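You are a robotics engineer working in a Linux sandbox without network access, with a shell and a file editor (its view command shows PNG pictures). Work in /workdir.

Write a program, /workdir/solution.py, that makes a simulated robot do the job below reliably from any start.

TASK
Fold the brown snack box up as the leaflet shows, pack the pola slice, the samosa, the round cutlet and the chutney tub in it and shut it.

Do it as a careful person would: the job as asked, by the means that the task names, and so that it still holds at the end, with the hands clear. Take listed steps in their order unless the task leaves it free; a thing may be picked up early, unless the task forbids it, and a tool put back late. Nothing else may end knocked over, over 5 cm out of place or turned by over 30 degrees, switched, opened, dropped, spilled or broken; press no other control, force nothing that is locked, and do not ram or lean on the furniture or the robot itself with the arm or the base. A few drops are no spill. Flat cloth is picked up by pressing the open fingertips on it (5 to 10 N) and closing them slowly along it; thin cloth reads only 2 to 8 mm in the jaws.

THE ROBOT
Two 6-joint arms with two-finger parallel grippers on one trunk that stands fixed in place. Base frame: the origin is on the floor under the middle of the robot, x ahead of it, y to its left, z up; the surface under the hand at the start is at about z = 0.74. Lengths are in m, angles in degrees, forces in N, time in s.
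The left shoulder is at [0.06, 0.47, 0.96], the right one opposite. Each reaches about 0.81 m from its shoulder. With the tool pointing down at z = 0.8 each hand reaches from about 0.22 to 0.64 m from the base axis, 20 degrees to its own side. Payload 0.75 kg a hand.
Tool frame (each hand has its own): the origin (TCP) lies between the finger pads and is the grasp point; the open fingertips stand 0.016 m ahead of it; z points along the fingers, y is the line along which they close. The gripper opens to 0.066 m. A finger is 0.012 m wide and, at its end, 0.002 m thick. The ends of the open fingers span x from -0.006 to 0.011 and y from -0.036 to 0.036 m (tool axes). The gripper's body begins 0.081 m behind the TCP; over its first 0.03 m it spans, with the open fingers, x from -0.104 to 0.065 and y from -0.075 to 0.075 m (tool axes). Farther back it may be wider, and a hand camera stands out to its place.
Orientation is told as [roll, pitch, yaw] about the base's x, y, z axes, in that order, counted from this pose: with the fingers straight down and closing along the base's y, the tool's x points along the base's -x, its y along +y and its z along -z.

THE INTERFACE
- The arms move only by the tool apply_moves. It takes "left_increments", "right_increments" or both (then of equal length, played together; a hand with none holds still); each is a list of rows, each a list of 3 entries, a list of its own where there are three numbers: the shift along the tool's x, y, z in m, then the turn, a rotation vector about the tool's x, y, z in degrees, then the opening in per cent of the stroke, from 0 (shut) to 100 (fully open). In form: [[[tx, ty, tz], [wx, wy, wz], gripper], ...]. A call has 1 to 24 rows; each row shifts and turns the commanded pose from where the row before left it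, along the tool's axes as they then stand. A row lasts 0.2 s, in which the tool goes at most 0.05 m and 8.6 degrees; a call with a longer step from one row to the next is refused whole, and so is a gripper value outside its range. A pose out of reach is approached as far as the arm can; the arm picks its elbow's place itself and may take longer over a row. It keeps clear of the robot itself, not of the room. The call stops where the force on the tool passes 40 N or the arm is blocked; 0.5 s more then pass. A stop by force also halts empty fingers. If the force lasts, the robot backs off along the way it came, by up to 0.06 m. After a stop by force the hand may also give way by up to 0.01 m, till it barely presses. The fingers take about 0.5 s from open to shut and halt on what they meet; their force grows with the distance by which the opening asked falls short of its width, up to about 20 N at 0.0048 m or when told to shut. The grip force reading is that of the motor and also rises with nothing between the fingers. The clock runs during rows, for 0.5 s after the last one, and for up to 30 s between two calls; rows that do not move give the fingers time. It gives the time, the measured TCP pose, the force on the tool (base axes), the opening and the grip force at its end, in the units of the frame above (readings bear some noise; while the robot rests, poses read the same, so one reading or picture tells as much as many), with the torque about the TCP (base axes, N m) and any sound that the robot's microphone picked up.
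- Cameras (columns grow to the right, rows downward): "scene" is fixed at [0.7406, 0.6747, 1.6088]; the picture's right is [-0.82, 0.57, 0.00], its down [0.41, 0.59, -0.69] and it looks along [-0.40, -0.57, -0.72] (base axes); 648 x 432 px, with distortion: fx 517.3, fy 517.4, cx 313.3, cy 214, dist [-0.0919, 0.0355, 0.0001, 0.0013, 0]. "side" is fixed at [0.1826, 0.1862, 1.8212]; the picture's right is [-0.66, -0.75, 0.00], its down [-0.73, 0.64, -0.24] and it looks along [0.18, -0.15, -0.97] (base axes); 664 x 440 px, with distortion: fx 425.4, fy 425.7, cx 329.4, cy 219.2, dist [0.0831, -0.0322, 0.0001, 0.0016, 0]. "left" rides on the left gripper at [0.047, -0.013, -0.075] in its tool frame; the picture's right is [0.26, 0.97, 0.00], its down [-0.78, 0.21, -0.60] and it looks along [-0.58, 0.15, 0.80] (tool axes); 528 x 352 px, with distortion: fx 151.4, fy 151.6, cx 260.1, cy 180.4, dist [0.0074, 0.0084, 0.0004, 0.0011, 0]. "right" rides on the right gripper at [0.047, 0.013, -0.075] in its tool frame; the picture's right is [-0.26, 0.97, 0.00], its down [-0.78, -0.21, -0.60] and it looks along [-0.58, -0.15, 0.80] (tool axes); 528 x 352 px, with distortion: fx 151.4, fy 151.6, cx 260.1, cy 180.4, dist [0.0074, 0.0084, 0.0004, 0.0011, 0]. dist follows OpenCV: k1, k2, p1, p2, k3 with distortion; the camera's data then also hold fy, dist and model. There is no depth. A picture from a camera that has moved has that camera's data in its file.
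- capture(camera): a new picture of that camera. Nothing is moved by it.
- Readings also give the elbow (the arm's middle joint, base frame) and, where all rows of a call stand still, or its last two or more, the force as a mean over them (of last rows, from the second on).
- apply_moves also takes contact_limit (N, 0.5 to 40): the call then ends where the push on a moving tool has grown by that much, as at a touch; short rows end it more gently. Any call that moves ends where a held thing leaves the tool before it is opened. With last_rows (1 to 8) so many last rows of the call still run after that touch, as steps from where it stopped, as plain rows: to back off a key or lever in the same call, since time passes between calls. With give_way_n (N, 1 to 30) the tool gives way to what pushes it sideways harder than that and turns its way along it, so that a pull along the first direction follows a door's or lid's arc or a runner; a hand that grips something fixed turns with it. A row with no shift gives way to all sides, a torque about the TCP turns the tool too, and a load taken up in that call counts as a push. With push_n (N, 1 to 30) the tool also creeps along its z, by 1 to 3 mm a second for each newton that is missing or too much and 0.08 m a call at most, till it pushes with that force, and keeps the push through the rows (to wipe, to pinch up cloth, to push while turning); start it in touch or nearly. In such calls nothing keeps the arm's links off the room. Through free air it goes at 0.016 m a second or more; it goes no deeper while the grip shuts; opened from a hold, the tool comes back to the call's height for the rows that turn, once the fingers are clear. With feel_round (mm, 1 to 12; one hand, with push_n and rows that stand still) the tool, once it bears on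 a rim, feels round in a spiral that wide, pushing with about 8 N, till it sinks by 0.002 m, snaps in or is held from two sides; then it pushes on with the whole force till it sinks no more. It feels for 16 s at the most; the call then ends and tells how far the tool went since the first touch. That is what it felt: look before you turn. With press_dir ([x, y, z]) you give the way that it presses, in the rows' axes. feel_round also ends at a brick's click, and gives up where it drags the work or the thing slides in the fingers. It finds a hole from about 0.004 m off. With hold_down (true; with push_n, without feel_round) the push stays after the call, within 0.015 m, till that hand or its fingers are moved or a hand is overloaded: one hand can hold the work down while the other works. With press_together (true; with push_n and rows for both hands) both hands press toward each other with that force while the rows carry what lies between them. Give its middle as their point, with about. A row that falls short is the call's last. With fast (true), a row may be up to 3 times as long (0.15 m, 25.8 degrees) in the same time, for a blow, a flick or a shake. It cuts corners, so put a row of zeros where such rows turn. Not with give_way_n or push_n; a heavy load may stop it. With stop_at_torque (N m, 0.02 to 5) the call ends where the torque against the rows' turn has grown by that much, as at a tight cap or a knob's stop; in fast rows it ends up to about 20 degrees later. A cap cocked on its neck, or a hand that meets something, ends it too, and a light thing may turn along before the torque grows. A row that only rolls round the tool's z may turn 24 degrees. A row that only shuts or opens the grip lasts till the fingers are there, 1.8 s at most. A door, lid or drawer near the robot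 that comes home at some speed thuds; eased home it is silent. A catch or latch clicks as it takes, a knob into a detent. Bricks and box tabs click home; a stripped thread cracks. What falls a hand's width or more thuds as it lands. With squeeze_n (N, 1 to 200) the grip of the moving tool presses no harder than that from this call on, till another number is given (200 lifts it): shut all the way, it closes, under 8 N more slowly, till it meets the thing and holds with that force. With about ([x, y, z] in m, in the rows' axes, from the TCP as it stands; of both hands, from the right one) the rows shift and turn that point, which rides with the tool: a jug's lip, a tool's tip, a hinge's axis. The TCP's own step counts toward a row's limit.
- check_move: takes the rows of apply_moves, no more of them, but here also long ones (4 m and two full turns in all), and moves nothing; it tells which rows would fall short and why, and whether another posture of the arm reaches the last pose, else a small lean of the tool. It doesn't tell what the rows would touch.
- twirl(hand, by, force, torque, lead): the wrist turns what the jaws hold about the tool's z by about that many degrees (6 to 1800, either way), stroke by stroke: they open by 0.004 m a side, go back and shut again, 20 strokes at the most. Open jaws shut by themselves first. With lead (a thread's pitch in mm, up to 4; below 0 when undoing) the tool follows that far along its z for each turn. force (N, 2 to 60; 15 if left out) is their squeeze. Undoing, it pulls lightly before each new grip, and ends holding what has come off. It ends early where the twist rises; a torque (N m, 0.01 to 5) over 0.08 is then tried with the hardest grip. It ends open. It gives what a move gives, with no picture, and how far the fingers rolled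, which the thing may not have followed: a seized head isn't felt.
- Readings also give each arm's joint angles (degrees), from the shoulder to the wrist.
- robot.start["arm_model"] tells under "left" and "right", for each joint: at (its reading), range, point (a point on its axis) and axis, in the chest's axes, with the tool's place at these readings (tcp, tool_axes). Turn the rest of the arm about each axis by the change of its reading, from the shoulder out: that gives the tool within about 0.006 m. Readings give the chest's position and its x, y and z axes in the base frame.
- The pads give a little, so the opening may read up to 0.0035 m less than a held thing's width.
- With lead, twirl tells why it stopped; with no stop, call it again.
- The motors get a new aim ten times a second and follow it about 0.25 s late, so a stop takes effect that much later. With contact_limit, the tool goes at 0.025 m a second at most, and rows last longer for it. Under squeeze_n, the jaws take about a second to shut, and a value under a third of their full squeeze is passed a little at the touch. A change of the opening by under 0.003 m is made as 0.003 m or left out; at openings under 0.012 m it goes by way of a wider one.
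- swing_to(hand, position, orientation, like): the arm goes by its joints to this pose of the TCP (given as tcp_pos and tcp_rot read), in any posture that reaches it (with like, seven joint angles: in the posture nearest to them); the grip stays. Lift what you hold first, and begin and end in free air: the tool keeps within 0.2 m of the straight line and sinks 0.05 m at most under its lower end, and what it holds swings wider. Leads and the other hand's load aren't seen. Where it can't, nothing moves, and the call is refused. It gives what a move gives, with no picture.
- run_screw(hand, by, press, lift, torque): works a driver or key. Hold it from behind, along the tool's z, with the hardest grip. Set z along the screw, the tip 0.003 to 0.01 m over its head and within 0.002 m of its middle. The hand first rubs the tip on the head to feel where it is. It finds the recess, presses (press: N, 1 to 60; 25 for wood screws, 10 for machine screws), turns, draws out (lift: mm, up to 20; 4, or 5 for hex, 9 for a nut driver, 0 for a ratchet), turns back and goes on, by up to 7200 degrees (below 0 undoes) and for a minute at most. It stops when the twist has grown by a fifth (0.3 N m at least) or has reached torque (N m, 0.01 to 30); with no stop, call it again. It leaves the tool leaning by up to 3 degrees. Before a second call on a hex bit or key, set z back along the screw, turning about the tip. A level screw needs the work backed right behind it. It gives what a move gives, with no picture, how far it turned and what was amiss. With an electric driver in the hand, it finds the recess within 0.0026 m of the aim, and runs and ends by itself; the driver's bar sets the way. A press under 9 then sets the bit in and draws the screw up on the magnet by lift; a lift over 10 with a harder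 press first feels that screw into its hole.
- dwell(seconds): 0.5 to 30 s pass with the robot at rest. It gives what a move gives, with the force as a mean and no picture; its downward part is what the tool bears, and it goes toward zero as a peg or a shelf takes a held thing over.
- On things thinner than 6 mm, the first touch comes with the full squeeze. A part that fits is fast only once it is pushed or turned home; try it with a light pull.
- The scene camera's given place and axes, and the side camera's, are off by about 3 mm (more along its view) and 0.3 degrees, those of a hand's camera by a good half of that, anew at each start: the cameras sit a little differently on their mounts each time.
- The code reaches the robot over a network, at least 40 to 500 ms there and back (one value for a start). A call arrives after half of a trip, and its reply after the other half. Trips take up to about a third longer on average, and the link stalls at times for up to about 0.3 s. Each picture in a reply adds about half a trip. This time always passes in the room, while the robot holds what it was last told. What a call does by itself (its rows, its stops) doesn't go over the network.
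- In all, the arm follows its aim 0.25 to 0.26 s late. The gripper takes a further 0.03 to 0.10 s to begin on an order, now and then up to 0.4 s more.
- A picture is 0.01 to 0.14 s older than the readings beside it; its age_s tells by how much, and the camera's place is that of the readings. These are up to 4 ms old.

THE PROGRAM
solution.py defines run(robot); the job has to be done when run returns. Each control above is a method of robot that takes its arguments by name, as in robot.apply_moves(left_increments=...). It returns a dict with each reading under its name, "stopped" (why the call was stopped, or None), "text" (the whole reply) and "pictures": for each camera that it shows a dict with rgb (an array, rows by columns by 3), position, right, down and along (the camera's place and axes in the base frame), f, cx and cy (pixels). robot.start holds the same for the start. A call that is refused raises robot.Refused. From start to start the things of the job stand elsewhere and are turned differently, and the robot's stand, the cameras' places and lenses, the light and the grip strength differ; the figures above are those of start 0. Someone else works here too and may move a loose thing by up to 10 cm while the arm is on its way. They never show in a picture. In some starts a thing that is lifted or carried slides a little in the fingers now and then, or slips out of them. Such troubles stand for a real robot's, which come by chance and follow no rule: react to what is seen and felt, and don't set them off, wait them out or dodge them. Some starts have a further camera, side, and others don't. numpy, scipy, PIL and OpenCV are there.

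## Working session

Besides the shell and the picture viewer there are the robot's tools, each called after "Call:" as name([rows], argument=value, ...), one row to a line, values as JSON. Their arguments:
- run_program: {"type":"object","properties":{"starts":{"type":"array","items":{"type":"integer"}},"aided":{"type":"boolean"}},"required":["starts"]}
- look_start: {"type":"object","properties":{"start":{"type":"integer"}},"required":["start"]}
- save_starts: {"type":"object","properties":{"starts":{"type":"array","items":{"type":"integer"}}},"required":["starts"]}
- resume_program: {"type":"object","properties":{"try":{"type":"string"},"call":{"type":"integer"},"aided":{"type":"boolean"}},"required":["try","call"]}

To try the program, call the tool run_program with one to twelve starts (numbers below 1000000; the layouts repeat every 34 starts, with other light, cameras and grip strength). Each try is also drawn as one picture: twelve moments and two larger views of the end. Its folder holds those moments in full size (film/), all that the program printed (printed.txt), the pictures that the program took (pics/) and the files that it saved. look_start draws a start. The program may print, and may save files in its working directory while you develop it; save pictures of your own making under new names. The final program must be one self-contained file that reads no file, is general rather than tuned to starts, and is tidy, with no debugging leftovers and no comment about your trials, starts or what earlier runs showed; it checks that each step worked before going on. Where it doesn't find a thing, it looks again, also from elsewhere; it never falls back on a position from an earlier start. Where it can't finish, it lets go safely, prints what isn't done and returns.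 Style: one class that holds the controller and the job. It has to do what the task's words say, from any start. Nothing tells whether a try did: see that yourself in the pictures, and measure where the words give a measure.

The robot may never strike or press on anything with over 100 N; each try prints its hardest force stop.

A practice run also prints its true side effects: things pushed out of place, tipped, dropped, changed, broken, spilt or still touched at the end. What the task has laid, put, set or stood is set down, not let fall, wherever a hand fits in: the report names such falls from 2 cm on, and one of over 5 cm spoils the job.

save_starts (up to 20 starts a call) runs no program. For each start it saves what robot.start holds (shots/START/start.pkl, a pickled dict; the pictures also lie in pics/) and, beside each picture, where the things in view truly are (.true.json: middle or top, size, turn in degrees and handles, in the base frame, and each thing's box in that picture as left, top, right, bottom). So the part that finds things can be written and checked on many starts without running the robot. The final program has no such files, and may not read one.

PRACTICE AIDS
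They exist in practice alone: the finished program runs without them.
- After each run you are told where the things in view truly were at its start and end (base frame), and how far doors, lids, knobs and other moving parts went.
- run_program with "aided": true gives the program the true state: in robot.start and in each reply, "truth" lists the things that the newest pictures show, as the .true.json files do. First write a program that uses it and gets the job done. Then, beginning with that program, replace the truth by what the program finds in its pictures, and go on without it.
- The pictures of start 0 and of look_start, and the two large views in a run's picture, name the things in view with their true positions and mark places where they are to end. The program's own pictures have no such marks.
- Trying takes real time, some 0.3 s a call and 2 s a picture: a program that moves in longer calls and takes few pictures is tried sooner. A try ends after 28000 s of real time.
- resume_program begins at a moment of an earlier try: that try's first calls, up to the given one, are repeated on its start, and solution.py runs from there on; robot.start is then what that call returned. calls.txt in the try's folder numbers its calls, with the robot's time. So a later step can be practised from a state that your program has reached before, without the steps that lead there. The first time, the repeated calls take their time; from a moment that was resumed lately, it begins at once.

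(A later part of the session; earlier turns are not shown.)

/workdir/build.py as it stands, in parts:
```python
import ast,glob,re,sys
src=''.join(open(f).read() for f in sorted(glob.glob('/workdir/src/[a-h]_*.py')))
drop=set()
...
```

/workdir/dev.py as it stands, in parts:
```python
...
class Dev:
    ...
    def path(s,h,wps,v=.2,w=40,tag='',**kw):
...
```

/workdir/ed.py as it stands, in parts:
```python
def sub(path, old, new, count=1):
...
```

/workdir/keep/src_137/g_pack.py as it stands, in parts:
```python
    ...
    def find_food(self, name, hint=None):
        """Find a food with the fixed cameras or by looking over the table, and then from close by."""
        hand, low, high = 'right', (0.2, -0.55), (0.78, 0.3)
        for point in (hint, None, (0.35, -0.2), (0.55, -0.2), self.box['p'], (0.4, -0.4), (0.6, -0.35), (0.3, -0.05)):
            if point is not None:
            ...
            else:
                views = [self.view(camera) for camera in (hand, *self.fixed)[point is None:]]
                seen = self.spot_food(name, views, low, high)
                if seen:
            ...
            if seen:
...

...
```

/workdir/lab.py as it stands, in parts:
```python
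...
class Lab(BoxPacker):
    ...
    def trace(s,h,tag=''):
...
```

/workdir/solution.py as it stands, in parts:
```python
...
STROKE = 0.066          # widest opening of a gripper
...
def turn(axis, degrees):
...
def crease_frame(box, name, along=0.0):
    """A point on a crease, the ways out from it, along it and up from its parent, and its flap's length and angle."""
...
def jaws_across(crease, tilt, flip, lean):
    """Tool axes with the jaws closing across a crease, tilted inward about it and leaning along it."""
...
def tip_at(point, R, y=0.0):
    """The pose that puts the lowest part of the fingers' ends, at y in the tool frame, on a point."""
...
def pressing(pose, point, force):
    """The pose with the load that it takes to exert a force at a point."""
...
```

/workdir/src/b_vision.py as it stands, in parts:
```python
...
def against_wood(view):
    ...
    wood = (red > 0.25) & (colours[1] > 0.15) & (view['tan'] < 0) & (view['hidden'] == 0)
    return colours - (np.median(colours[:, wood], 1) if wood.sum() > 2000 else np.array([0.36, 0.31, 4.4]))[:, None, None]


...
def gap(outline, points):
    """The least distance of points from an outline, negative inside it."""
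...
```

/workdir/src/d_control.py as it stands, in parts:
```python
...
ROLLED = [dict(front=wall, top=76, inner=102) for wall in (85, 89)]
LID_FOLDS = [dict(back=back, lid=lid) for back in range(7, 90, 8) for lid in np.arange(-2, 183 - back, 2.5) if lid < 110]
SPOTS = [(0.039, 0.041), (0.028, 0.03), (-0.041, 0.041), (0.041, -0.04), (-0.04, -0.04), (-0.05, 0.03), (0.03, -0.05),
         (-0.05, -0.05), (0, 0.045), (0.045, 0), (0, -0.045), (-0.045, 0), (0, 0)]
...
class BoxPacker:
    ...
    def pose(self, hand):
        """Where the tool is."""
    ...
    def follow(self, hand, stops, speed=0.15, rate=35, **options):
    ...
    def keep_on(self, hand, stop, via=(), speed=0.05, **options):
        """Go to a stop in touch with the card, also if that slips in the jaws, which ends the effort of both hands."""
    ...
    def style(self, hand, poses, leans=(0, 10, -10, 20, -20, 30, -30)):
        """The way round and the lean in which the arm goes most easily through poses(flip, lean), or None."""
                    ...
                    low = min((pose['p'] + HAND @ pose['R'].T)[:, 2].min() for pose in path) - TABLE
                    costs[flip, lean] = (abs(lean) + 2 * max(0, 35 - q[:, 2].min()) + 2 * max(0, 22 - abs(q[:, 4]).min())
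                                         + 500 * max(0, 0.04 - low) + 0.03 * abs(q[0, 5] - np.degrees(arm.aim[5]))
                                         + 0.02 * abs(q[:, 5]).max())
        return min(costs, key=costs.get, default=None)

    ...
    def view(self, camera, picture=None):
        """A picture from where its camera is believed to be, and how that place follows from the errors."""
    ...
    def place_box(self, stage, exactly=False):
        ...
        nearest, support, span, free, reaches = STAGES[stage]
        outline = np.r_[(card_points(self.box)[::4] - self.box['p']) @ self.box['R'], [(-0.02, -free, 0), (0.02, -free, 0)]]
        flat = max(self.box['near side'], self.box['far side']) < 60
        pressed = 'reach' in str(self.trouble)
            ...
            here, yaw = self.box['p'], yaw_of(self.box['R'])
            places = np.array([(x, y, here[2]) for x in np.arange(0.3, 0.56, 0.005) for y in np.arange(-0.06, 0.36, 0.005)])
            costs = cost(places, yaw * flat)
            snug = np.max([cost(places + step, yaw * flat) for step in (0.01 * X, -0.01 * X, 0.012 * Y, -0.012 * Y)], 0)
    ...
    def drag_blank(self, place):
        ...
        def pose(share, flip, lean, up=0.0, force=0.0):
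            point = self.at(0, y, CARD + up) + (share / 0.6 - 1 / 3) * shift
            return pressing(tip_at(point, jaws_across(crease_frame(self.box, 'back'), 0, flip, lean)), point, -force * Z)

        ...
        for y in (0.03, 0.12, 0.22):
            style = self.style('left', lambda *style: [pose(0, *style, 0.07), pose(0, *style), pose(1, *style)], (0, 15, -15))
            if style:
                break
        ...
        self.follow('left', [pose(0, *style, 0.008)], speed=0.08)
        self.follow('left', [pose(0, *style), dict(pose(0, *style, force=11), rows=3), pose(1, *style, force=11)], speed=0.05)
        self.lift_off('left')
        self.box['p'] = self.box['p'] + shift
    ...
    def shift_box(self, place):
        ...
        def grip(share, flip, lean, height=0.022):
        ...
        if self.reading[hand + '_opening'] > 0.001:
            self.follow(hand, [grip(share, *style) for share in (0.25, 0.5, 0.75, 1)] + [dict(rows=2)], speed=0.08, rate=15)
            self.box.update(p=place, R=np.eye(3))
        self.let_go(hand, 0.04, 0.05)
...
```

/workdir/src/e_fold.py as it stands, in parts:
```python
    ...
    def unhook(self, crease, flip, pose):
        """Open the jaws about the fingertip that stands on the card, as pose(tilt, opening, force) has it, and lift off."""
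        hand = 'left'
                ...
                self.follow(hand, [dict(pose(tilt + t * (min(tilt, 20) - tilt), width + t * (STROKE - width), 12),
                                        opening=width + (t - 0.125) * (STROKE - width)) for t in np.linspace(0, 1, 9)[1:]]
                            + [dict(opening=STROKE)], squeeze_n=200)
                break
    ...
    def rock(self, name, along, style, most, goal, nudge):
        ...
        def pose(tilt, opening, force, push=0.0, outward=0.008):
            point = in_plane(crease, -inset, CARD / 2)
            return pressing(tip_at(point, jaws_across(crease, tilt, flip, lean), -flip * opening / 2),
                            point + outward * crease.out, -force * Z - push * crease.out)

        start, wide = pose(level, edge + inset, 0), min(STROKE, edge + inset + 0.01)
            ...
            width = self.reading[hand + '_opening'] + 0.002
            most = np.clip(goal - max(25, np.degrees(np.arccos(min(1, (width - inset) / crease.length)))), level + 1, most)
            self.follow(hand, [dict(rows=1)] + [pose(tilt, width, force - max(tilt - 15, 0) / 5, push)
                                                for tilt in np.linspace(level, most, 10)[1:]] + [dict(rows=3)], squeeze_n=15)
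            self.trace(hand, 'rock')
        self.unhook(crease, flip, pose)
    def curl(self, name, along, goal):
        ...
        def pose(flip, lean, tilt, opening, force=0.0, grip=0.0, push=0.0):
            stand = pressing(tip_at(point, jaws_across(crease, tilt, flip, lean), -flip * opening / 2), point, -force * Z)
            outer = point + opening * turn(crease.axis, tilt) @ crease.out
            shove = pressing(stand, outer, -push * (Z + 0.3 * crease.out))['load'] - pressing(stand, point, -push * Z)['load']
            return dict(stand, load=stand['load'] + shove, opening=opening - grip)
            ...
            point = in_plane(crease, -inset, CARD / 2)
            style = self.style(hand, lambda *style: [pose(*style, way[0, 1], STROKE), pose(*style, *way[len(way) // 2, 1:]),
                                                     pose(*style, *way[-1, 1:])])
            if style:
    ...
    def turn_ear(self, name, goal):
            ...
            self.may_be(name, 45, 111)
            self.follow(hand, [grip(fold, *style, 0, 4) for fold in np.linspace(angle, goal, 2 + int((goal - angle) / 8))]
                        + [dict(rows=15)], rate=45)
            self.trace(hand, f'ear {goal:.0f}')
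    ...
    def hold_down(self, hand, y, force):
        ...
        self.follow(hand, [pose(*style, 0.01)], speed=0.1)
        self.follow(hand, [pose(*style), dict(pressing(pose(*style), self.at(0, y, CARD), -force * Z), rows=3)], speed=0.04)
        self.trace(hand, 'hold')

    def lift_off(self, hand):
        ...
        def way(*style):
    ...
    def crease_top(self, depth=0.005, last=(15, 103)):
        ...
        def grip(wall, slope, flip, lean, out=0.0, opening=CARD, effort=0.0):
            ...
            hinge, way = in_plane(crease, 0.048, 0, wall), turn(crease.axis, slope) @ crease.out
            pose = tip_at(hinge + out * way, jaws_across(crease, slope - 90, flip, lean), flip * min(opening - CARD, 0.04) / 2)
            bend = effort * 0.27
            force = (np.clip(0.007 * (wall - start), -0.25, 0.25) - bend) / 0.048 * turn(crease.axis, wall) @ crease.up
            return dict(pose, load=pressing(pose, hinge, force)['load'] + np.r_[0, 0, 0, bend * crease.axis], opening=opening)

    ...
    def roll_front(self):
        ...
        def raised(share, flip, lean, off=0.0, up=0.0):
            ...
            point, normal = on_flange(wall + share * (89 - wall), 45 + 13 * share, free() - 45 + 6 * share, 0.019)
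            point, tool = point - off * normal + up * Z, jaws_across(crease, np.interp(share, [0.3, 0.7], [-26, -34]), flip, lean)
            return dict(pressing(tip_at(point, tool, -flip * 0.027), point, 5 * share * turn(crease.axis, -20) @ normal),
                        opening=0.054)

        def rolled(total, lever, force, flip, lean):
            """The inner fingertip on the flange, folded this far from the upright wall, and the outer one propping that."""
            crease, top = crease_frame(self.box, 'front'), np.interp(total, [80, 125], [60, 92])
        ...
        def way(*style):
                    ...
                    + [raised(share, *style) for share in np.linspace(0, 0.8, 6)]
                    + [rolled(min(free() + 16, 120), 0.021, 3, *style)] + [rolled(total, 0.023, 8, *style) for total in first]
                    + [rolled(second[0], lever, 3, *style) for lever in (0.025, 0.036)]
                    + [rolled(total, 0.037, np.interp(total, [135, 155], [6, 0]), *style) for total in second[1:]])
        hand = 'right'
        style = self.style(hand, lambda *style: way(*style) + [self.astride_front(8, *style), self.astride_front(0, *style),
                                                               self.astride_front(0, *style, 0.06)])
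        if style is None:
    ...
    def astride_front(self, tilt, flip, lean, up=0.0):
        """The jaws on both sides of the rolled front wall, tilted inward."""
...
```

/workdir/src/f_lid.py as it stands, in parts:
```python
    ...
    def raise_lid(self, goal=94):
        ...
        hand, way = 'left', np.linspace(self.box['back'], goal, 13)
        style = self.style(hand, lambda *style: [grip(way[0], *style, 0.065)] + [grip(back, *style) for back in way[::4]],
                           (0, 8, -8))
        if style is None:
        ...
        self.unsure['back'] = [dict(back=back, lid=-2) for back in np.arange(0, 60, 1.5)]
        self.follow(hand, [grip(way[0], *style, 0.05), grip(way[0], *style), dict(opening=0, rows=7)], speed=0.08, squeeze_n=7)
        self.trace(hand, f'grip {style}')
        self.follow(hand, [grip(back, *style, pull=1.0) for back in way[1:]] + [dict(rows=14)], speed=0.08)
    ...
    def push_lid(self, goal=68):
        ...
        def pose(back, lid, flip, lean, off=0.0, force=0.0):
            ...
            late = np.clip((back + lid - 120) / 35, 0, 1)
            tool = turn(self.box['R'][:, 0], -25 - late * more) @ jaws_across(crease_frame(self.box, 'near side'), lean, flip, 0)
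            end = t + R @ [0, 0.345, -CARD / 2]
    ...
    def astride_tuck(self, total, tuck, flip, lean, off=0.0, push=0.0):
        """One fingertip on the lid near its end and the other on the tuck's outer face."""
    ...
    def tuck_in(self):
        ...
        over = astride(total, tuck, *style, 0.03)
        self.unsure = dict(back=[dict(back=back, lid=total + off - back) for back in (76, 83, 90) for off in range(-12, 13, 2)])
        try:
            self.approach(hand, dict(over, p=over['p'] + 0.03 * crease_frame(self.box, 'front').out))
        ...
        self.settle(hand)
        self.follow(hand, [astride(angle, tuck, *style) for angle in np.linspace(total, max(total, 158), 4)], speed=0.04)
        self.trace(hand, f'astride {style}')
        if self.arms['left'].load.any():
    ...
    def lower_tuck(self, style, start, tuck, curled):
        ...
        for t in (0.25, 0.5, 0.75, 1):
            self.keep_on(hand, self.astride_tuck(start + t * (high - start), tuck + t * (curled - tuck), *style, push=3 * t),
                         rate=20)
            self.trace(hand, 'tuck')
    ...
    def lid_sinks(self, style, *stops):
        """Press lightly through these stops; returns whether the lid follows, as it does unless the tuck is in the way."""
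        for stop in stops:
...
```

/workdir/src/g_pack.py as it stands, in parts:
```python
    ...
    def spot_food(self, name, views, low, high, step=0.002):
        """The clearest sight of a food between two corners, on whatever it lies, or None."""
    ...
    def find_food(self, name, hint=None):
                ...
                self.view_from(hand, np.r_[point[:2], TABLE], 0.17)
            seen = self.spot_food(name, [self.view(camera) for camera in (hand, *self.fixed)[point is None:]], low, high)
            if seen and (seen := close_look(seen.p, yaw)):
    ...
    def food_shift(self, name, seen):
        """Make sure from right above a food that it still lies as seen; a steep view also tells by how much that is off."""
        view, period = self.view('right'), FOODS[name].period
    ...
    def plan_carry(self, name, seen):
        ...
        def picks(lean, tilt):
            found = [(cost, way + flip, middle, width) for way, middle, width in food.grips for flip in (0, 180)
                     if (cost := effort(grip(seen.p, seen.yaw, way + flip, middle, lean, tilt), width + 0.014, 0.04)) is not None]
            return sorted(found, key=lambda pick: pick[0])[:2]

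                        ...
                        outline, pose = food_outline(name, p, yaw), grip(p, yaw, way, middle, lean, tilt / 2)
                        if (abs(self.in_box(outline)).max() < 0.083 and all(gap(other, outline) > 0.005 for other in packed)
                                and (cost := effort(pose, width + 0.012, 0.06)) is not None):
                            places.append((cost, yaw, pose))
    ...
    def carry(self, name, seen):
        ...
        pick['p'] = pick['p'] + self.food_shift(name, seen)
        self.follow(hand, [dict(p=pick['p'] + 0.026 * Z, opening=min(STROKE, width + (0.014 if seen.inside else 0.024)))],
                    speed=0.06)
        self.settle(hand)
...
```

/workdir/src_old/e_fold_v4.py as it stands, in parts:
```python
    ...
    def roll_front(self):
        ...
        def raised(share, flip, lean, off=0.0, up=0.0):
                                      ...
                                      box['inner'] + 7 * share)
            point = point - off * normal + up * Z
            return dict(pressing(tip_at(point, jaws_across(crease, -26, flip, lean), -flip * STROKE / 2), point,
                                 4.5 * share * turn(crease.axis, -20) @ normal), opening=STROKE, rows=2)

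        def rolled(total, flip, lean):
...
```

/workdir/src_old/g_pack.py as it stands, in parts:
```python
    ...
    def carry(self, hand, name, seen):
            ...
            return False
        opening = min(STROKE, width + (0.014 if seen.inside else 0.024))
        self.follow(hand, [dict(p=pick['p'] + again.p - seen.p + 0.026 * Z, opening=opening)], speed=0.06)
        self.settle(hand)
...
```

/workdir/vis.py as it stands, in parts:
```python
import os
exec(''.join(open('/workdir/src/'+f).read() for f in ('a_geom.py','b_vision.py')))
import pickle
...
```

```bash
cd /workdir && cp solution.py /tmp/before.py && cat > /tmp/wrap.py <<'EOF'
import sys; sys.path.insert(0,'/workdir')
from ed import *
sub('b_vision.py', "    return colours - (np.median(colours[:, wood], 1) if wood.sum() > 2000 else np.array([0.36, 0.31, 4.4]))[:, None, None]",
 "    usual = np.median(colours[:, wood], 1) if wood.sum() > 2000 else np.array([0.36, 0.31, 4.4])\n    return colours - usual[:, None, None]")
D='d_control.py'
sub(D, "for back in range(7, 90, 8) for lid in", "for back in range(7, 90, 8)\n             for lid in")
sub(D, """(abs(lean) + 2 * max(0, 35 - q[:, 2].min()) + 2 * max(0, 22 - abs(q[:, 4]).min())
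                                         + 500 * max(0, 0.04 - low) + 0.03 * abs(q[0, 5] - np.degrees(arm.aim[5]))
                                         + 0.02 * abs(q[:, 5]).max())""",
"""(abs(lean) + 2 * max(0, 35 - q[:, 2].min())
                                         + 2 * max(0, 22 - abs(q[:, 4]).min()) + 500 * max(0, 0.04 - low)
                                         + 0.03 * abs(q[0, 5] - np.degrees(arm.aim[5])) + 0.02 * abs(q[:, 5]).max())""")
sub(D, "@ self.box['R'], [(-0.02, -free, 0)", "@ self.box['R'],\n                        [(-0.02, -free, 0)")
sub(D, "np.arange(0.3, 0.56, 0.005) for y in", "np.arange(0.3, 0.56, 0.005)\n                               for y in")
sub(D, "            return pressing(tip_at(point, jaws_across(crease_frame(self.box, 'back'), 0, flip, lean)), point, -force * Z)",
 "            tool = jaws_across(crease_frame(self.box, 'back'), 0, flip, lean)\n            return pressing(tip_at(point, tool), point, -force * Z)")
sub(D, "pose(1, *style)], (0, 15, -15))", "pose(1, *style)],\n                               (0, 15, -15))")
sub(D, "pose(1, *style, force=11)], speed=0.05)", "pose(1, *style, force=11)],\n                    speed=0.05)")
sub(D, "+ [dict(rows=2)], speed=0.08, rate=15)", "+ [dict(rows=2)],\n                        speed=0.08, rate=15)")
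E='e_fold.py'
sub(E, "Open the jaws about the fingertip that stands on the card, as pose(tilt, opening, force) has it, and lift off.", "Open the jaws about the fingertip that pose(tilt, opening, force) keeps on the card, and lift off.")
sub(E, """(STROKE - width)) for t in np.linspace(0, 1, 9)[1:]]
                            + [dict(opening=STROKE)], squeeze_n=200)""", """(STROKE - width))
                                   for t in np.linspace(0, 1, 9)[1:]] + [dict(opening=STROKE)], squeeze_n=200)""")
sub(E, "            most = np.clip(goal - max(25, np.degrees(np.arccos(min(1, (width - inset) / crease.length)))), level + 1, most)",
 "            risen = np.degrees(np.arccos(min(1, (width - inset) / crease.length)))\n            most = np.clip(goal - max(25, risen), level + 1, most)")
sub(E, "[1:]] + [dict(rows=3)], squeeze_n=15)", "[1:]] + [dict(rows=3)],\n                        squeeze_n=15)")
sub(E, "-flip * opening / 2), point, -force * Z)\n            outer", "-flip * opening / 2),\n                             point, -force * Z)\n            outer")
sub(E, "shove = pressing(stand, outer, -push * (Z + 0.3 * crease.out))['load'] - pressing(stand, point, -push * Z)['load']",
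 "shove = (pressing(stand, outer, -push * (Z + 0.3 * crease.out))['load']\n                     - pressing(stand, point, -push * Z)['load'])")
sub(E, """[pose(*style, way[0, 1], STROKE), pose(*style, *way[len(way) // 2, 1:]),
                                                     pose(*style, *way[-1, 1:])])""", """[pose(*style, way[0, 1], STROKE),
                                                     pose(*style, *way[len(way) // 2, 1:]), pose(*style, *way[-1, 1:])])""")
sub(E, """            self.follow(hand, [grip(fold, *style, 0, 4) for fold in np.linspace(angle, goal, 2 + int((goal - angle) / 8))]
                        + [dict(rows=15)], rate=45)""", """            way = np.linspace(angle, goal, 2 + int((goal - angle) / 8))
            self.follow(hand, [grip(fold, *style, 0, 4) for fold in way] + [dict(rows=15)], rate=45)""")
sub(E, "-force * Z), rows=3)], speed=0.04)\n        self.trace(hand, 'hold')", "-force * Z), rows=3)],\n                    speed=0.04)\n        self.trace(hand, 'hold')")
sub(E, "jaws_across(crease, slope - 90, flip, lean), flip * min", "jaws_across(crease, slope - 90, flip, lean),\n                          flip * min")
sub(E, "            return dict(pose, load=pressing(pose, hinge, force)['load'] + np.r_[0, 0, 0, bend * crease.axis], opening=opening)",
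 "            load = pressing(pose, hinge, force)['load'] + np.r_[0, 0, 0, bend * crease.axis]\n            return dict(pose, load=load, opening=opening)")
sub(E, """            point, tool = point - off * normal + up * Z, jaws_across(crease, np.interp(share, [0.3, 0.7], [-26, -34]), flip, lean)
            return dict(pressing(tip_at(point, tool, -flip * 0.027), point, 5 * share * turn(crease.axis, -20) @ normal),
                        opening=0.054)""", """            point = point - off * normal + up * Z
            tool = jaws_across(crease, np.interp(share, [0.3, 0.7], [-26, -34]), flip, lean)
            force = 5 * share * turn(crease.axis, -20) @ normal
            return dict(pressing(tip_at(point, tool, -flip * 0.027), point, force), opening=0.054)""")
sub(E, "The inner fingertip on the flange, folded this far from the upright wall, and the outer one propping that.", "The inner fingertip on the flange, folded this far from the upright wall, which the outer one props.")
sub(E, "0.021, 3, *style)] + [rolled(total", "0.021, 3, *style)]\n                    + [rolled(total")
sub(E, """        style = self.style(hand, lambda *style: way(*style) + [self.astride_front(8, *style), self.astride_front(0, *style),
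                                                               self.astride_front(0, *style, 0.06)])""",
"""        style = self.style(hand, lambda *style: way(*style) + [
            self.astride_front(8, *style), self.astride_front(0, *style), self.astride_front(0, *style, 0.06)])""")
F='f_lid.py'
sub(F, """[grip(way[0], *style, 0.065)] + [grip(back, *style) for back in way[::4]],
                           (0, 8, -8))""", """[grip(way[0], *style, 0.065)]
                           + [grip(back, *style) for back in way[::4]], (0, 8, -8))""")
sub(F, "dict(opening=0, rows=7)], speed=0.08, squeeze_n=7)", "dict(opening=0, rows=7)],\n                    speed=0.08, squeeze_n=7)")
sub(F, "tool = turn(self.box['R'][:, 0], -25 - late * more) @ jaws_across(crease_frame(self.box, 'near side'), lean, flip, 0)",
 "tool = (turn(self.box['R'][:, 0], -25 - late * more)\n                    @ jaws_across(crease_frame(self.box, 'near side'), lean, flip, 0))")
sub(F, "lid=total + off - back) for back in", "lid=total + off - back)\n                                 for back in")
sub(F, "np.linspace(total, max(total, 158), 4)], speed=0.04)", "np.linspace(total, max(total, 158), 4)],\n                    speed=0.04)")
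sub(F, """            self.keep_on(hand, self.astride_tuck(start + t * (high - start), tuck + t * (curled - tuck), *style, push=3 * t),
                         rate=20)""", """            stop = self.astride_tuck(start + t * (high - start), tuck + t * (curled - tuck), *style, push=3 * t)
            self.keep_on(hand, stop, rate=20)""")
sub(F, "returns whether the lid follows, as it does unless the tuck is in the way.", "returns whether the lid follows, with the tuck not in its way.")
G='g_pack.py'
sub(G, "            seen = self.spot_food(name, [self.view(camera) for camera in (hand, *self.fixed)[point is None:]], low, high)",
 "            views = [self.view(camera) for camera in (hand, *self.fixed)[point is None:]]\n            seen = self.spot_food(name, views, low, high)")
sub(G, "Make sure from right above a food that it still lies as seen; a steep view also tells by how much that is off.", "Make sure from above a food that it still lies as seen; a steep view also tells by how much that is off.")
sub(G, "way + flip, middle, lean, tilt), width + 0.014, 0.04)) is not None]", "way + flip, middle, lean, tilt),\n                                        width + 0.014, 0.04)) is not None]")
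sub(G, "< 0.083 and all(gap(other", "< 0.083\n                                and all(gap(other")
sub(G, """        self.follow(hand, [dict(p=pick['p'] + 0.026 * Z, opening=min(STROKE, width + (0.014 if seen.inside else 0.024)))],
                    speed=0.06)""", """        opening = min(STROKE, width + (0.014 if seen.inside else 0.024))
        self.follow(hand, [dict(p=pick['p'] + 0.026 * Z, opening=opening)], speed=0.06)""")
EOF
python3 /tmp/wrap.py && python3 build.py && awk 'length>120{print FNR": "length": "$0}' solution.py; diff <(python3 -c "import ast;print(ast.unparse(ast.parse(open('/tmp/before.py').read())))") <(python3 -c "import ast;print(ast.unparse(ast.parse(open('solution.py').read())))") | cut -c1-200; head -14 solution.py; grep -n -i "trace\|dump\|start 0\|trial\|debug\|truth\|open(" solution.py
```

```text
2101 lines; longest 120
427c427,428
<     return colours - (np.median(colours[:, wood], 1) if wood.sum() > 2000 else np.array([0.36, 0.31, 4.4]))[:, None, None]
---
>     usual = np.median(colours[:, wood], 1) if wood.sum() > 2000 else np.array([0.36, 0.31, 4.4])
>     return colours - usual[:, None, None]
1006c1007,1008
<             return pressing(tip_at(point, jaws_across(crease_frame(self.box, 'back'), 0, flip, lean)), point, -force * Z)
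---
>             tool = jaws_across(crease_frame(self.box, 'back'), 0, flip, lean)
>             return pressing(tip_at(point, tool), point, -force * Z)
1086c1088
<         """Open the jaws about the fingertip that stands on the card, as pose(tilt, opening, force) has it, and lift off."""
---
>         """Open the jaws about the fingertip that pose(tilt, opening, force) keeps on the card, and lift off."""
1125c1127,1128
<             most = np.clip(goal - max(25, np.degrees(np.arccos(min(1, (width - inset) / crease.length)))), level + 1, most)
---
>             risen = np.degrees(np.arccos(min(1, (width - inset) / crease.length)))
>             most = np.clip(goal - max(25, risen), level + 1, most)
1187c1190,1191
<             self.follow(hand, [grip(fold, *style, 0, 4) for fold in np.linspace(angle, goal, 2 + int((goal - angle) / 8))] + [dict(rows=15)], rate=45)
---
>             way = np.linspace(angle, goal, 2 + int((goal - angle) / 8))
>             self.follow(hand, [grip(fold, *style, 0, 4) for fold in way] + [dict(rows=15)], rate=45)
1246c1250,1251
<             return dict(pose, load=pressing(pose, hinge, force)['load'] + np.r_[0, 0, 0, bend * crease.axis], opening=opening)
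---
>             load = pressing(pose, hinge, force)['load'] + np.r_[0, 0, 0, bend * crease.axis]
>             return dict(pose, load=load, opening=opening)
1277,1278c1282,1285
<             point, tool = (point - off * normal + up * Z, jaws_across(crease, np.interp(share, [0.3, 0.7], [-26, -34]), flip, lean))
<             return dict(pressing(tip_at(point, tool, -flip * 0.027), point, 5 * share * turn(crease.axis, -20) @ normal), opening=0.054)
---
>             point = point - off * normal + up * Z
>             tool = jaws_across(crease, np.interp(share, [0.3, 0.7], [-26, -34]), flip, lean)
>             force = 5 * share * turn(crease.axis, -20) @ normal
>             return dict(pressing(tip_at(point, tool, -flip * 0.027), point, force), opening=0.054)
1281c1288
<             """The inner fingertip on the flange, folded this far from the upright wall, and the outer one propping that."""
---
>             """The inner fingertip on the flange, folded this far from the upright wall, which the outer one props."""
1504c1511,1512
<             self.keep_on(hand, self.astride_tuck(start + t * (high - start), tuck + t * (curled - tuck), *style, push=3 * t), rate=20)
---
>             stop = self.astride_tuck(start + t * (high - start), tuck + t * (curled - tuck), *style, push=3 * t)
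>             self.keep_on(hand, stop, rate=20)
1511c1519
<         """Press lightly through these stops; returns whether the lid follows, as it does unless the tuck is in the way."""
---
>         """Press lightly through these stops; returns whether the lid follows, with the tuck not in its way."""
1573c1581,1582
<             seen = self.spot_food(name, [self.view(camera) for camera in (hand, *self.fixed)[point is None:]], low, high)
---
>             views = [self.view(camera) for camera in (hand, *self.fixed)[point is None:]]
>             seen = self.spot_food(name, views, low, high)
1579c1588
<         """Make sure from right above a food that it still lies as seen; a steep view also tells by how much that is off."""
---
>         """Make sure from above a food that it still lies as seen; a steep view also tells by how much that is off."""
1653c1662,1663
<         self.follow(hand, [dict(p=pick['p'] + 0.026 * Z, opening=min(STROKE, width + (0.014 if seen.inside else 0.024)))], speed=0.06)
---
>         opening = min(STROKE, width + (0.014 if seen.inside else 0.024))
>         self.follow(hand, [dict(p=pick['p'] + 0.026 * Z, opening=opening)], speed=0.06)
"""Fold a flat card blank up into a snack box, pack four foods into it and shut it.

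The box is modelled as panels on creases. That model is fitted to the card's edges in the pictures, together with the
errors of the arms and cameras, before and after each fold; a fold that has not stayed is done again. The arms are soft,
so each pose comes with the load that the tool is to exert, which is turned into a shift of the commanded pose.

Terms: the side walls are near and far as seen from the robot, the front wall faces its right and the lid its left. The
front wall is double: a narrow top joins it to an inner flange, whose tabs click into the base. Ears hang on the side
walls, wings and a tuck on the lid. Lengths are in m and angles in degrees, joint angles in radians.
"""
import contextlib
import functools
from types import SimpleNamespace
```

```bash
cd /workdir && cp solution.py keep/solution_142.py && cp -r src keep/src_142
```

```text
(no output)
```

Call:
run_program(starts=[2018,2019,2020,2021,2022,2023,2024,2025,2026,2027,2028,2029])

```text
start 2018: the program ran to its end; ended at 1530 s after 956 calls; force stops 3, the hardest at 43 N; side effects: none; picture: runs/142_start2018/film.png
truly, at the start (base frame, m): brown snack box middle [0.33, 0.108, 0.741], turned 7.0 degrees; pola slice middle [0.32, -0.241, 0.761], turned 88.0 degrees; brown snack box inside top [0.33, 0.109, 0.743], turned 7.0 degrees; samosa middle [0.402, -0.244, 0.759], turned 88.0 degrees; round cutlet middle [0.487, -0.247, 0.759], turned -92.0 degrees; chutney tub middle [0.569, -0.251, 0.761], turned 88.0 degrees; small white board middle [0.445, -0.246, 0.745], turned 88.0 degrees; green napkin middle [0.588, -0.464, 0.763], its own corners [[0.603, -0.467, 0.741], [0.621, -0.36, 0.741], [0.556, -0.395, 0.754], [0.571, -0.583, 0.741]], 23% lying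 open; brown snack box front wall middle [0.346, -0.017, 0.741], turned to -0.0 degrees (shut 90.0, open 0.0); brown snack box left front ear middle [0.227, -0.034, 0.741], turned to -0.0 degrees (shut 90.0, open 0.0); brown snack box wall top middle [0.35, -0.044, 0.741], turned to -0.0 degrees (shut 90.0, open 0.0); brown snack box inner wall middle [0.353, -0.071, 0.741], turned to 0.0 degrees (shut 90.0, open 0.0); brown snack box left side middle [0.211, 0.092, 0.741], turned to 0.0 degrees (shut 90.0, open 0.0); brown snack box right front ear middle [0.466, -0.003, 0.741], turned to -0.0 degrees (shut 90.0, open 0.0); brown snack box right side middle [0.45, 0.123, 0.741], turned to 0.0 degrees (shut 90.0, open 0.0); brown snack box back wall middle [0.314, 0.232, 0.741], turned to -0.0 degrees (shut 90.0, open 0.0)
truly, at the end (base frame, m): brown snack box middle [0.384, 0.027, 0.741], turned -1.0 degrees; pola slice middle [0.423, 0.07, 0.754], turned -93.0 degrees; brown snack box inside top [0.384, 0.029, 0.743], turned -1.0 degrees; samosa middle [0.345, 0.069, 0.752], turned -16.0 degrees; chutney tub middle [0.343, -0.014, 0.754], turned 117.0 degrees; small white board middle [0.445, -0.246, 0.745], turned 88.0 degrees; green napkin middle [0.588, -0.464, 0.763], its own corners [[0.603, -0.467, 0.741], [0.621, -0.36, 0.741], [0.556, -0.395, 0.754], [0.571, -0.583, 0.741]], 23% lying open; brown snack box wall top middle [0.382, -0.072, 0.79], turned to 81.7 degrees (shut 90.0, open 0.0)
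truly, parts that move: brown snack box front wall turns from 90 (shut) to 0 (open) degrees: -0 at the start, -0.2 to 90.6 on the way, 89.6 at the end; brown snack box left front ear turns from 90 (shut) to 0 (open) degrees: -0 at the start, -59.2 to 151.7 on the way, 89.6 at the end; brown snack box wall top turns from 90 (shut) to 0 (open) degrees: -0 at the start, -1.1 to 97.7 on the way, 81.7 at the end; brown snack box inner wall turns from 90 (shut) to 0 (open) degrees: 0 at the start, -0.1 to 111.5 on the way, 98.7 at the end; brown snack box left side turns from 90 (shut) to 0 (open) degrees: 0 at the start, 0 to 154.8 on the way, 89.8 at the end; brown snack box right front ear turns from 90 (shut) to 0 (open) degrees: -0 at the start, -62.6 to 151.8 on the way, 89.6 at the end; brown snack box right side turns from 90 (shut) to 0 (open) degrees: 0 at the start, 0 to 156.1 on the way, 90.1 at the end; brown snack box back wall turns from 90 (shut) to 0 (open) degrees: -0 at the start, -0.7 to 90.5 on the way, 87.5 at the end
The box is folded, packed and shut.

start 2019: the program ran to its end; ended at 1209 s after 733 calls; force stops 0; side effects: none; picture: runs/142_start2019/film.png
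truly, at the start (base frame, m): brown snack box middle [0.472, 0.079, 0.741], turned -19.0 degrees; pola slice middle [0.658, -0.2, 0.761], turned -87.0 degrees; brown snack box inside top [0.472, 0.08, 0.743], turned -19.0 degrees; samosa middle [0.575, -0.205, 0.759], turned -87.0 degrees; round cutlet middle [0.491, -0.209, 0.759], turned 93.0 degrees; chutney tub middle [0.408, -0.214, 0.761], turned -87.0 degrees; brown snack box left side middle [0.357, 0.117, 0.741], turned to 0.0 degrees (shut 90.0, open 0.0); brown snack box left front ear middle [0.316, -0.003, 0.741], turned to -0.0 degrees (shut 90.0, open 0.0); brown snack box left back ear middle [0.398, 0.236, 0.741], turned to 0.0 degrees (shut 90.0, open 0.0); brown snack box front wall middle [0.431, -0.041, 0.741], turned to -0.0 degrees (shut 90.0, open 0.0); brown snack box inner wall middle [0.413, -0.092, 0.741], turned to 0.0 degrees (shut 90.0, open 0.0); brown snack box wall top middle [0.422, -0.066, 0.741], turned to -0.0 degrees (shut 90.0, open 0.0); brown snack box back wall middle [0.512, 0.198, 0.741], turned to -0.0 degrees (shut 90.0, open 0.0); small white board middle [0.533, -0.207, 0.745], turned -87.0 degrees; brown snack box right side middle [0.586, 0.04, 0.741], turned to 0.0 degrees (shut 90.0, open 0.0); brown snack box right front ear middle [0.544, -0.081, 0.741], turned to -0.0 degrees (shut 90.0, open 0.0)
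truly, at the end (base frame, m): brown snack box middle [0.386, 0.065, 0.741], turned 6.0 degrees; pola slice middle [0.658, -0.2, 0.761], turned -87.0 degrees; brown snack box inside top [0.386, 0.067, 0.743], turned 6.0 degrees; samosa middle [0.575, -0.205, 0.759], turned -87.0 degrees; round cutlet middle [0.491, -0.209, 0.759], turned 93.0 degrees; chutney tub middle [0.408, -0.214, 0.761], turned -87.0 degrees; brown snack box lid flap middle [0.349, 0.417, 0.758], turned to 56.9 degrees (shut 90.0, open 0.0); brown snack box left lid wing middle [0.269, 0.304, 0.76], turned to 92.6 degrees (shut 90.0, open 0.0); brown snack box lid middle [0.36, 0.31, 0.741], turned to -0.0 degrees (shut 90.0, open 0.0); brown snack box right lid wing middle [0.45, 0.323, 0.76], turned to 94.1 degrees (shut 90.0, open 0.0); small white board middle [0.533, -0.207, 0.745], turned -87.0 degrees
truly, parts that move: brown snack box left side turns from 90 (shut) to 0 (open) degrees: 0 at the start, 0 to 152.8 on the way, 90 at the end; brown snack box left front ear turns from 90 (shut) to 0 (open) degrees: -0 at the start, -51 to 153 on the way, 89.6 at the end; brown snack box left back ear turns from 90 (shut) to 0 (open) degrees: 0 at the start, -50.9 to 157.7 on the way, 88.8 at the end; brown snack box front wall turns from 90 (shut) to 0 (open) degrees: -0 at the start, -0.2 to 90.6 on the way, 89.5 at the end; brown snack box inner wall turns from 90 (shut) to 0 (open) degrees: 0 at the start, -0.8 to 111 on the way, 99.2 at the end; brown snack box wall top turns from 90 (shut) to 0 (open) degrees: -0 at the start, -1 to 98.1 on the way, 79.8 at the end; brown snack box back wall turns from 90 (shut) to 0 (open) degrees: -0 at the start, -0.7 to 0.4 on the way, 0 at the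 end; brown snack box right side turns from 90 (shut) to 0 (open) degrees: 0 at the start, 0 to 147 on the way, 88.7 at the end
Stopped because the lid is out of reach. Not done: raising the back wall, packing the pola slice, packing the samosa, packing the round cutlet, packing the chutney tub, shutting the lid.

start 2020: the program ran to its end; ended at 1654 s after 891 calls; force stops 0; side effects: none; picture: runs/142_start2020/film.png
truly, at the start (base frame, m): brown snack box middle [0.385, 0.176, 0.741], turned 1.0 degrees; pola slice middle [0.559, -0.197, 0.761], turned -95.0 degrees; brown snack box inside top [0.385, 0.178, 0.743], turned 1.0 degrees; samosa middle [0.477, -0.19, 0.759], turned -95.0 degrees; round cutlet middle [0.393, -0.183, 0.759], turned 85.0 degrees; chutney tub middle [0.31, -0.176, 0.761], turned -95.0 degrees; small white board middle [0.434, -0.187, 0.745], turned -95.0 degrees; brown snack box front wall middle [0.388, 0.05, 0.741], turned to -0.0 degrees (shut 90.0, open 0.0); brown snack box left side middle [0.264, 0.173, 0.741], turned to 0.0 degrees (shut 90.0, open 0.0); brown snack box left front ear middle [0.267, 0.046, 0.741], turned to -0.0 degrees (shut 90.0, open 0.0); brown snack box wall top middle [0.389, 0.023, 0.741], turned to -0.0 degrees (shut 90.0, open 0.0); brown snack box inner wall middle [0.389, -0.004, 0.741], turned to 0.0 degrees (shut 90.0, open 0.0); brown snack box right side middle [0.506, 0.179, 0.741], turned to 0.0 degrees (shut 90.0, open 0.0); brown snack box right front ear middle [0.508, 0.051, 0.741], turned to -0.0 degrees (shut 90.0, open 0.0); brown snack box back wall middle [0.382, 0.302, 0.741], turned to -0.0 degrees (shut 90.0, open 0.0); brown snack box left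 back ear middle [0.262, 0.298, 0.741], turned to 0.0 degrees (shut 90.0, open 0.0)
truly, at the end (base frame, m): brown snack box middle [0.386, 0.021, 0.741], turned 0.0 degrees; pola slice middle [0.438, 0.068, 0.754], turned -119.0 degrees; brown snack box inside top [0.386, 0.023, 0.743], turned 0.0 degrees; round cutlet middle [0.427, -0.019, 0.752], turned -81.0 degrees; chutney tub middle [0.346, -0.015, 0.754], turned -81.0 degrees; small white board middle [0.434, -0.187, 0.745], turned -95.0 degrees; green napkin middle [0.638, -0.414, 0.763], its own corners [[0.653, -0.417, 0.741], [0.671, -0.31, 0.741], [0.606, -0.345, 0.754], [0.621, -0.533, 0.741]], 23% lying open; brown snack box wall top middle [0.385, -0.077, 0.79], turned to 79.7 degrees (shut 90.0, open 0.0); brown snack box front wall middle [0.385, -0.08, 0.766], turned to 89.5 degrees (shut 90.0, open 0.0)
truly, parts that move: brown snack box front wall turns from 90 (shut) to 0 (open) degrees: -0 at the start, -0.2 to 90.5 on the way, 89.5 at the end; brown snack box left side turns from 90 (shut) to 0 (open) degrees: 0 at the start, 0 to 154 on the way, 89.7 at the end; brown snack box left front ear turns from 90 (shut) to 0 (open) degrees: -0 at the start, -56.5 to 153.4 on the way, 89.6 at the end; brown snack box wall top turns from 90 (shut) to 0 (open) degrees: -0 at the start, -0.1 to 97.9 on the way, 79.7 at the end; brown snack box inner wall turns from 90 (shut) to 0 (open) degrees: 0 at the start, 0 to 109.7 on the way, 99.3 at the end; brown snack box right side turns from 90 (shut) to 0 (open) degrees: 0 at the start, 0 to 147 on the way, 89.6 at the end; brown snack box right front ear turns from 90 (shut) to 0 (open) degrees: -0 at the start, -27.9 to 153.3 on the way, 89.6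 at the end; brown snack box back wall turns from 90 (shut) to 0 (open) degrees: -0 at the start, -0.7 to 90.5 on the way, 87.5 at the end
The box is folded, packed and shut.

start 2021: the program ran to its end; ended at 1472 s after 953 calls; force stops 3, the hardest at 44 N; side effects: none; picture: runs/142_start2021/film.png
truly, at the start (base frame, m): brown snack box middle [0.459, 0.092, 0.741], turned 8.0 degrees; pola slice middle [0.558, -0.199, 0.761], turned -89.0 degrees; brown snack box inside top [0.458, 0.094, 0.743], turned 8.0 degrees; samosa middle [0.475, -0.202, 0.759], turned -89.0 degrees; round cutlet middle [0.391, -0.204, 0.759], turned 91.0 degrees; chutney tub middle [0.308, -0.205, 0.761], turned -89.0 degrees; brown snack box left side middle [0.339, 0.075, 0.741], turned to 0.0 degrees (shut 90.0, open 0.0); brown snack box left back ear middle [0.321, 0.198, 0.741], turned to 0.0 degrees (shut 90.0, open 0.0); brown snack box left front ear middle [0.358, -0.051, 0.741], turned to -0.0 degrees (shut 90.0, open 0.0); brown snack box back wall middle [0.44, 0.217, 0.741], turned to -0.0 degrees (shut 90.0, open 0.0); brown snack box front wall middle [0.477, -0.032, 0.741], turned to -0.0 degrees (shut 90.0, open 0.0); small white board middle [0.433, -0.203, 0.745], turned -89.0 degrees; brown snack box wall top middle [0.481, -0.059, 0.741], turned to -0.0 degrees (shut 90.0, open 0.0); brown snack box inner wall middle [0.485, -0.086, 0.741], turned to 0.0 degrees (shut 90.0, open 0.0); brown snack box right side middle [0.578, 0.11, 0.741], turned to 0.0 degrees (shut 90.0, open 0.0); brown snack box left lid wing middle [0.312, 0.323, 0.741], turned to 0.0 degrees (shut 90.0, open 0.0)
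truly, at the end (base frame, m): brown snack box middle [0.387, 0.018, 0.741], turned 1.0 degrees; pola slice middle [0.439, 0.065, 0.754], turned -115.0 degrees; brown snack box inside top [0.387, 0.02, 0.743], turned 1.0 degrees; round cutlet middle [0.433, -0.024, 0.752], turned 17.0 degrees; chutney tub middle [0.348, -0.021, 0.754], turned -74.0 degrees; small white board middle [0.433, -0.203, 0.745], turned -89.0 degrees; green napkin middle [0.638, -0.414, 0.763], its own corners [[0.653, -0.417, 0.741], [0.671, -0.31, 0.741], [0.606, -0.345, 0.754], [0.621, -0.533, 0.741]], 23% lying open; brown snack box wall top middle [0.388, -0.08, 0.79], turned to 80.3 degrees (shut 90.0, open 0.0); brown snack box front wall middle [0.388, -0.084, 0.766], turned to 89.5 degrees (shut 90.0, open 0.0); brown snack box inner wall middle [0.388, -0.077, 0.767], turned to 98.9 degrees (shut 90.0, open 0.0)
truly, parts that move: brown snack box left side turns from 90 (shut) to 0 (open) degrees: 0 at the start, 0 to 148.9 on the way, 89.6 at the end; brown snack box left back ear turns from 90 (shut) to 0 (open) degrees: 0 at the start, -37.6 to 156 on the way, 89.6 at the end; brown snack box left front ear turns from 90 (shut) to 0 (open) degrees: -0 at the start, -37.6 to 152.1 on the way, 89.6 at the end; brown snack box back wall turns from 90 (shut) to 0 (open) degrees: -0 at the start, -0.8 to 90.5 on the way, 87.5 at the end; brown snack box front wall turns from 90 (shut) to 0 (open) degrees: -0 at the start, -0.2 to 90.5 on the way, 89.5 at the end; brown snack box wall top turns from 90 (shut) to 0 (open) degrees: -0 at the start, -1 to 98 on the way, 80.3 at the end; brown snack box inner wall turns from 90 (shut) to 0 (open) degrees: 0 at the start, 0 to 112.2 on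 the way, 98.9 at the end; brown snack box right side turns from 90 (shut) to 0 (open) degrees: 0 at the start, 0 to 147.2 on the way, 89.6 at the end
The box is folded, packed and shut.

start 2022: the program ran to its end; ended at 1478 s after 933 calls; force stops 0; side effects: none; picture: runs/142_start2022/film.png
truly, at the start (base frame, m): brown snack box middle [0.348, 0.172, 0.741], turned 15.0 degrees; pola slice middle [0.387, -0.151, 0.761], turned 9.0 degrees; brown snack box inside top [0.347, 0.174, 0.743], turned 15.0 degrees; samosa middle [0.402, -0.233, 0.759], turned 9.0 degrees; round cutlet middle [0.416, -0.316, 0.759], turned -171.0 degrees; chutney tub middle [0.429, -0.398, 0.761], turned 9.0 degrees; brown snack box front wall middle [0.381, 0.051, 0.741], turned to -0.0 degrees (shut 90.0, open 0.0); brown snack box wall top middle [0.388, 0.025, 0.741], turned to -0.0 degrees (shut 90.0, open 0.0); brown snack box inner wall middle [0.395, -0.001, 0.741], turned to 0.0 degrees (shut 90.0, open 0.0); brown snack box left front ear middle [0.265, 0.017, 0.741], turned to -0.0 degrees (shut 90.0, open 0.0); brown snack box right front ear middle [0.498, 0.081, 0.741], turned to -0.0 degrees (shut 90.0, open 0.0); brown snack box left side middle [0.231, 0.14, 0.741], turned to 0.0 degrees (shut 90.0, open 0.0); small white board middle [0.409, -0.275, 0.745], turned 9.0 degrees; brown snack box right side middle [0.464, 0.204, 0.741], turned to 0.0 degrees (shut 90.0, open 0.0); green napkin middle [0.588, -0.464, 0.763], its own corners [[0.603, -0.467, 0.741], [0.621, -0.36, 0.741], [0.556, -0.395, 0.754], [0.571, -0.583, 0.741]], 23% lying open; brown snack box back wall middle [0.314, 0.294, 0.741], turned to -0.0 degrees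 (shut 90.0, open 0.0)
truly, at the end (base frame, m): brown snack box middle [0.377, 0.042, 0.741], turned 0.0 degrees; pola slice middle [0.429, 0.088, 0.754], turned -120.0 degrees; brown snack box inside top [0.377, 0.044, 0.743], turned 0.0 degrees; samosa middle [0.346, 0.078, 0.752], turned -148.0 degrees; round cutlet middle [0.422, -0.001, 0.752], turned 114.0 degrees; chutney tub middle [0.338, 0.004, 0.754], turned 55.0 degrees; small white board middle [0.409, -0.275, 0.745], turned 9.0 degrees; green napkin middle [0.588, -0.464, 0.763], its own corners [[0.603, -0.467, 0.741], [0.621, -0.36, 0.741], [0.556, -0.395, 0.754], [0.571, -0.583, 0.741]], 23% lying open
truly, parts that move: brown snack box front wall turns from 90 (shut) to 0 (open) degrees: -0 at the start, -0.3 to 90.6 on the way, 89.5 at the end; brown snack box wall top turns from 90 (shut) to 0 (open) degrees: -0 at the start, -0.2 to 97.9 on the way, 80.3 at the end; brown snack box inner wall turns from 90 (shut) to 0 (open) degrees: 0 at the start, -0.2 to 111.3 on the way, 98.7 at the end; brown snack box left front ear turns from 90 (shut) to 0 (open) degrees: -0 at the start, -57.8 to 153.3 on the way, 89.6 at the end; brown snack box right front ear turns from 90 (shut) to 0 (open) degrees: -0 at the start, -61.3 to 151.2 on the way, 89.6 at the end; brown snack box left side turns from 90 (shut) to 0 (open) degrees: 0 at the start, 0 to 154.4 on the way, 89.8 at the end; brown snack box right side turns from 90 (shut) to 0 (open) degrees: 0 at the start, 0 to 155.4 on the way, 89.8 at the end; brown snack box back wall turns from 90 (shut) to 0 (open) degrees: -0 at the start, -0.5 to 90.5 on the way, 87.5 at the end
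The box is folded, packed and shut.

start 2023: the program ran to its end; ended at 1457 s after 926 calls; force stops 2, the hardest at 42 N; side effects: none; picture: runs/142_start2023/film.png
truly, at the start (base frame, m): brown snack box middle [0.393, 0.122, 0.741], turned 32.0 degrees; pola slice middle [0.539, -0.192, 0.761], turned -101.0 degrees; brown snack box inside top [0.392, 0.124, 0.743], turned 32.0 degrees; samosa middle [0.458, -0.177, 0.759], turned -101.0 degrees; round cutlet middle [0.375, -0.16, 0.759], turned 79.0 degrees; chutney tub middle [0.294, -0.144, 0.761], turned -101.0 degrees; brown snack box left side middle [0.291, 0.058, 0.741], turned to 0.0 degrees (shut 90.0, open 0.0); brown snack box back wall middle [0.327, 0.229, 0.741], turned to -0.0 degrees (shut 90.0, open 0.0); brown snack box left back ear middle [0.225, 0.165, 0.741], turned to 0.0 degrees (shut 90.0, open 0.0); brown snack box right side middle [0.496, 0.186, 0.741], turned to 0.0 degrees (shut 90.0, open 0.0); brown snack box front wall middle [0.46, 0.015, 0.741], turned to -0.0 degrees (shut 90.0, open 0.0); brown snack box right back ear middle [0.429, 0.292, 0.741], turned to 0.0 degrees (shut 90.0, open 0.0); small white board middle [0.416, -0.169, 0.745], turned -101.0 degrees; brown snack box left front ear middle [0.358, -0.05, 0.741], turned to -0.0 degrees (shut 90.0, open 0.0); brown snack box lid middle [0.263, 0.331, 0.741], turned to 0.0 degrees (shut 90.0, open 0.0); brown snack box wall top middle [0.474, -0.008, 0.741], turned to -0.0 degrees (shut 90.0, open 0.0)
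truly, at the end (base frame, m): brown snack box middle [0.38, 0.044, 0.741], turned -1.0 degrees; brown snack box inside top [0.38, 0.046, 0.743], turned -1.0 degrees; round cutlet middle [0.423, 0.002, 0.752], turned -72.0 degrees; chutney tub middle [0.337, 0.003, 0.754], turned -102.0 degrees; green napkin middle [0.538, -0.413, 0.763], its own corners [[0.553, -0.417, 0.741], [0.571, -0.31, 0.741], [0.506, -0.345, 0.754], [0.521, -0.533, 0.741]], 23% lying open; small white board middle [0.416, -0.169, 0.745], turned -101.0 degrees
truly, parts that move: brown snack box left side turns from 90 (shut) to 0 (open) degrees: 0 at the start, 0 to 152.3 on the way, 89.6 at the end; brown snack box back wall turns from 90 (shut) to 0 (open) degrees: -0 at the start, -0.6 to 90.5 on the way, 87.5 at the end; brown snack box left back ear turns from 90 (shut) to 0 (open) degrees: 0 at the start, -50 to 151.6 on the way, 89.4 at the end; brown snack box right side turns from 90 (shut) to 0 (open) degrees: 0 at the start, 0 to 146.1 on the way, 89.6 at the end; brown snack box front wall turns from 90 (shut) to 0 (open) degrees: -0 at the start, -0.2 to 90.5 on the way, 89.5 at the end; brown snack box right back ear turns from 90 (shut) to 0 (open) degrees: 0 at the start, -27.3 to 149.9 on the way, 89.7 at the end; brown snack box left front ear turns from 90 (shut) to 0 (open) degrees: -0 at the start, -50 to 152.7 on the way, 89.6 at the end; brown snack box lid turns from 90 (shut) to 0 (open) degrees: 0 at the start, -1.3 to 94.4 on the way, 94.4 at the end
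The box is folded, packed and shut.

start 2024: the program ran to its end; ended at 1605 s after 914 calls; force stops 2, the hardest at 40 N; side effects: none; picture: runs/142_start2024/film.png
truly, at the start (base frame, m): brown snack box middle [0.457, 0.031, 0.741], turned -2.0 degrees; pola slice middle [0.552, -0.284, 0.761], turned -100.0 degrees; brown snack box inside top [0.457, 0.033, 0.743], turned -2.0 degrees; samosa middle [0.471, -0.27, 0.759], turned -100.0 degrees; round cutlet middle [0.388, -0.256, 0.759], turned 80.0 degrees; chutney tub middle [0.306, -0.241, 0.761], turned -100.0 degrees; brown snack box left side middle [0.337, 0.036, 0.741], turned to 0.0 degrees (shut 90.0, open 0.0); brown snack box left back ear middle [0.342, 0.161, 0.741], turned to 0.0 degrees (shut 90.0, open 0.0); small white board middle [0.429, -0.263, 0.745], turned -100.0 degrees; brown snack box left front ear middle [0.332, -0.092, 0.741], turned to -0.0 degrees (shut 90.0, open 0.0); brown snack box back wall middle [0.462, 0.157, 0.741], turned to -0.0 degrees (shut 90.0, open 0.0); brown snack box front wall middle [0.453, -0.095, 0.741], turned to -0.0 degrees (shut 90.0, open 0.0); brown snack box wall top middle [0.452, -0.122, 0.741], turned to -0.0 degrees (shut 90.0, open 0.0); brown snack box inner wall middle [0.451, -0.149, 0.741], turned to 0.0 degrees (shut 90.0, open 0.0); brown snack box right side middle [0.578, 0.027, 0.741], turned to 0.0 degrees (shut 90.0, open 0.0); brown snack box left lid wing middle [0.356, 0.285, 0.741], turned to 0.0 degrees (shut 90.0, open 0.0)
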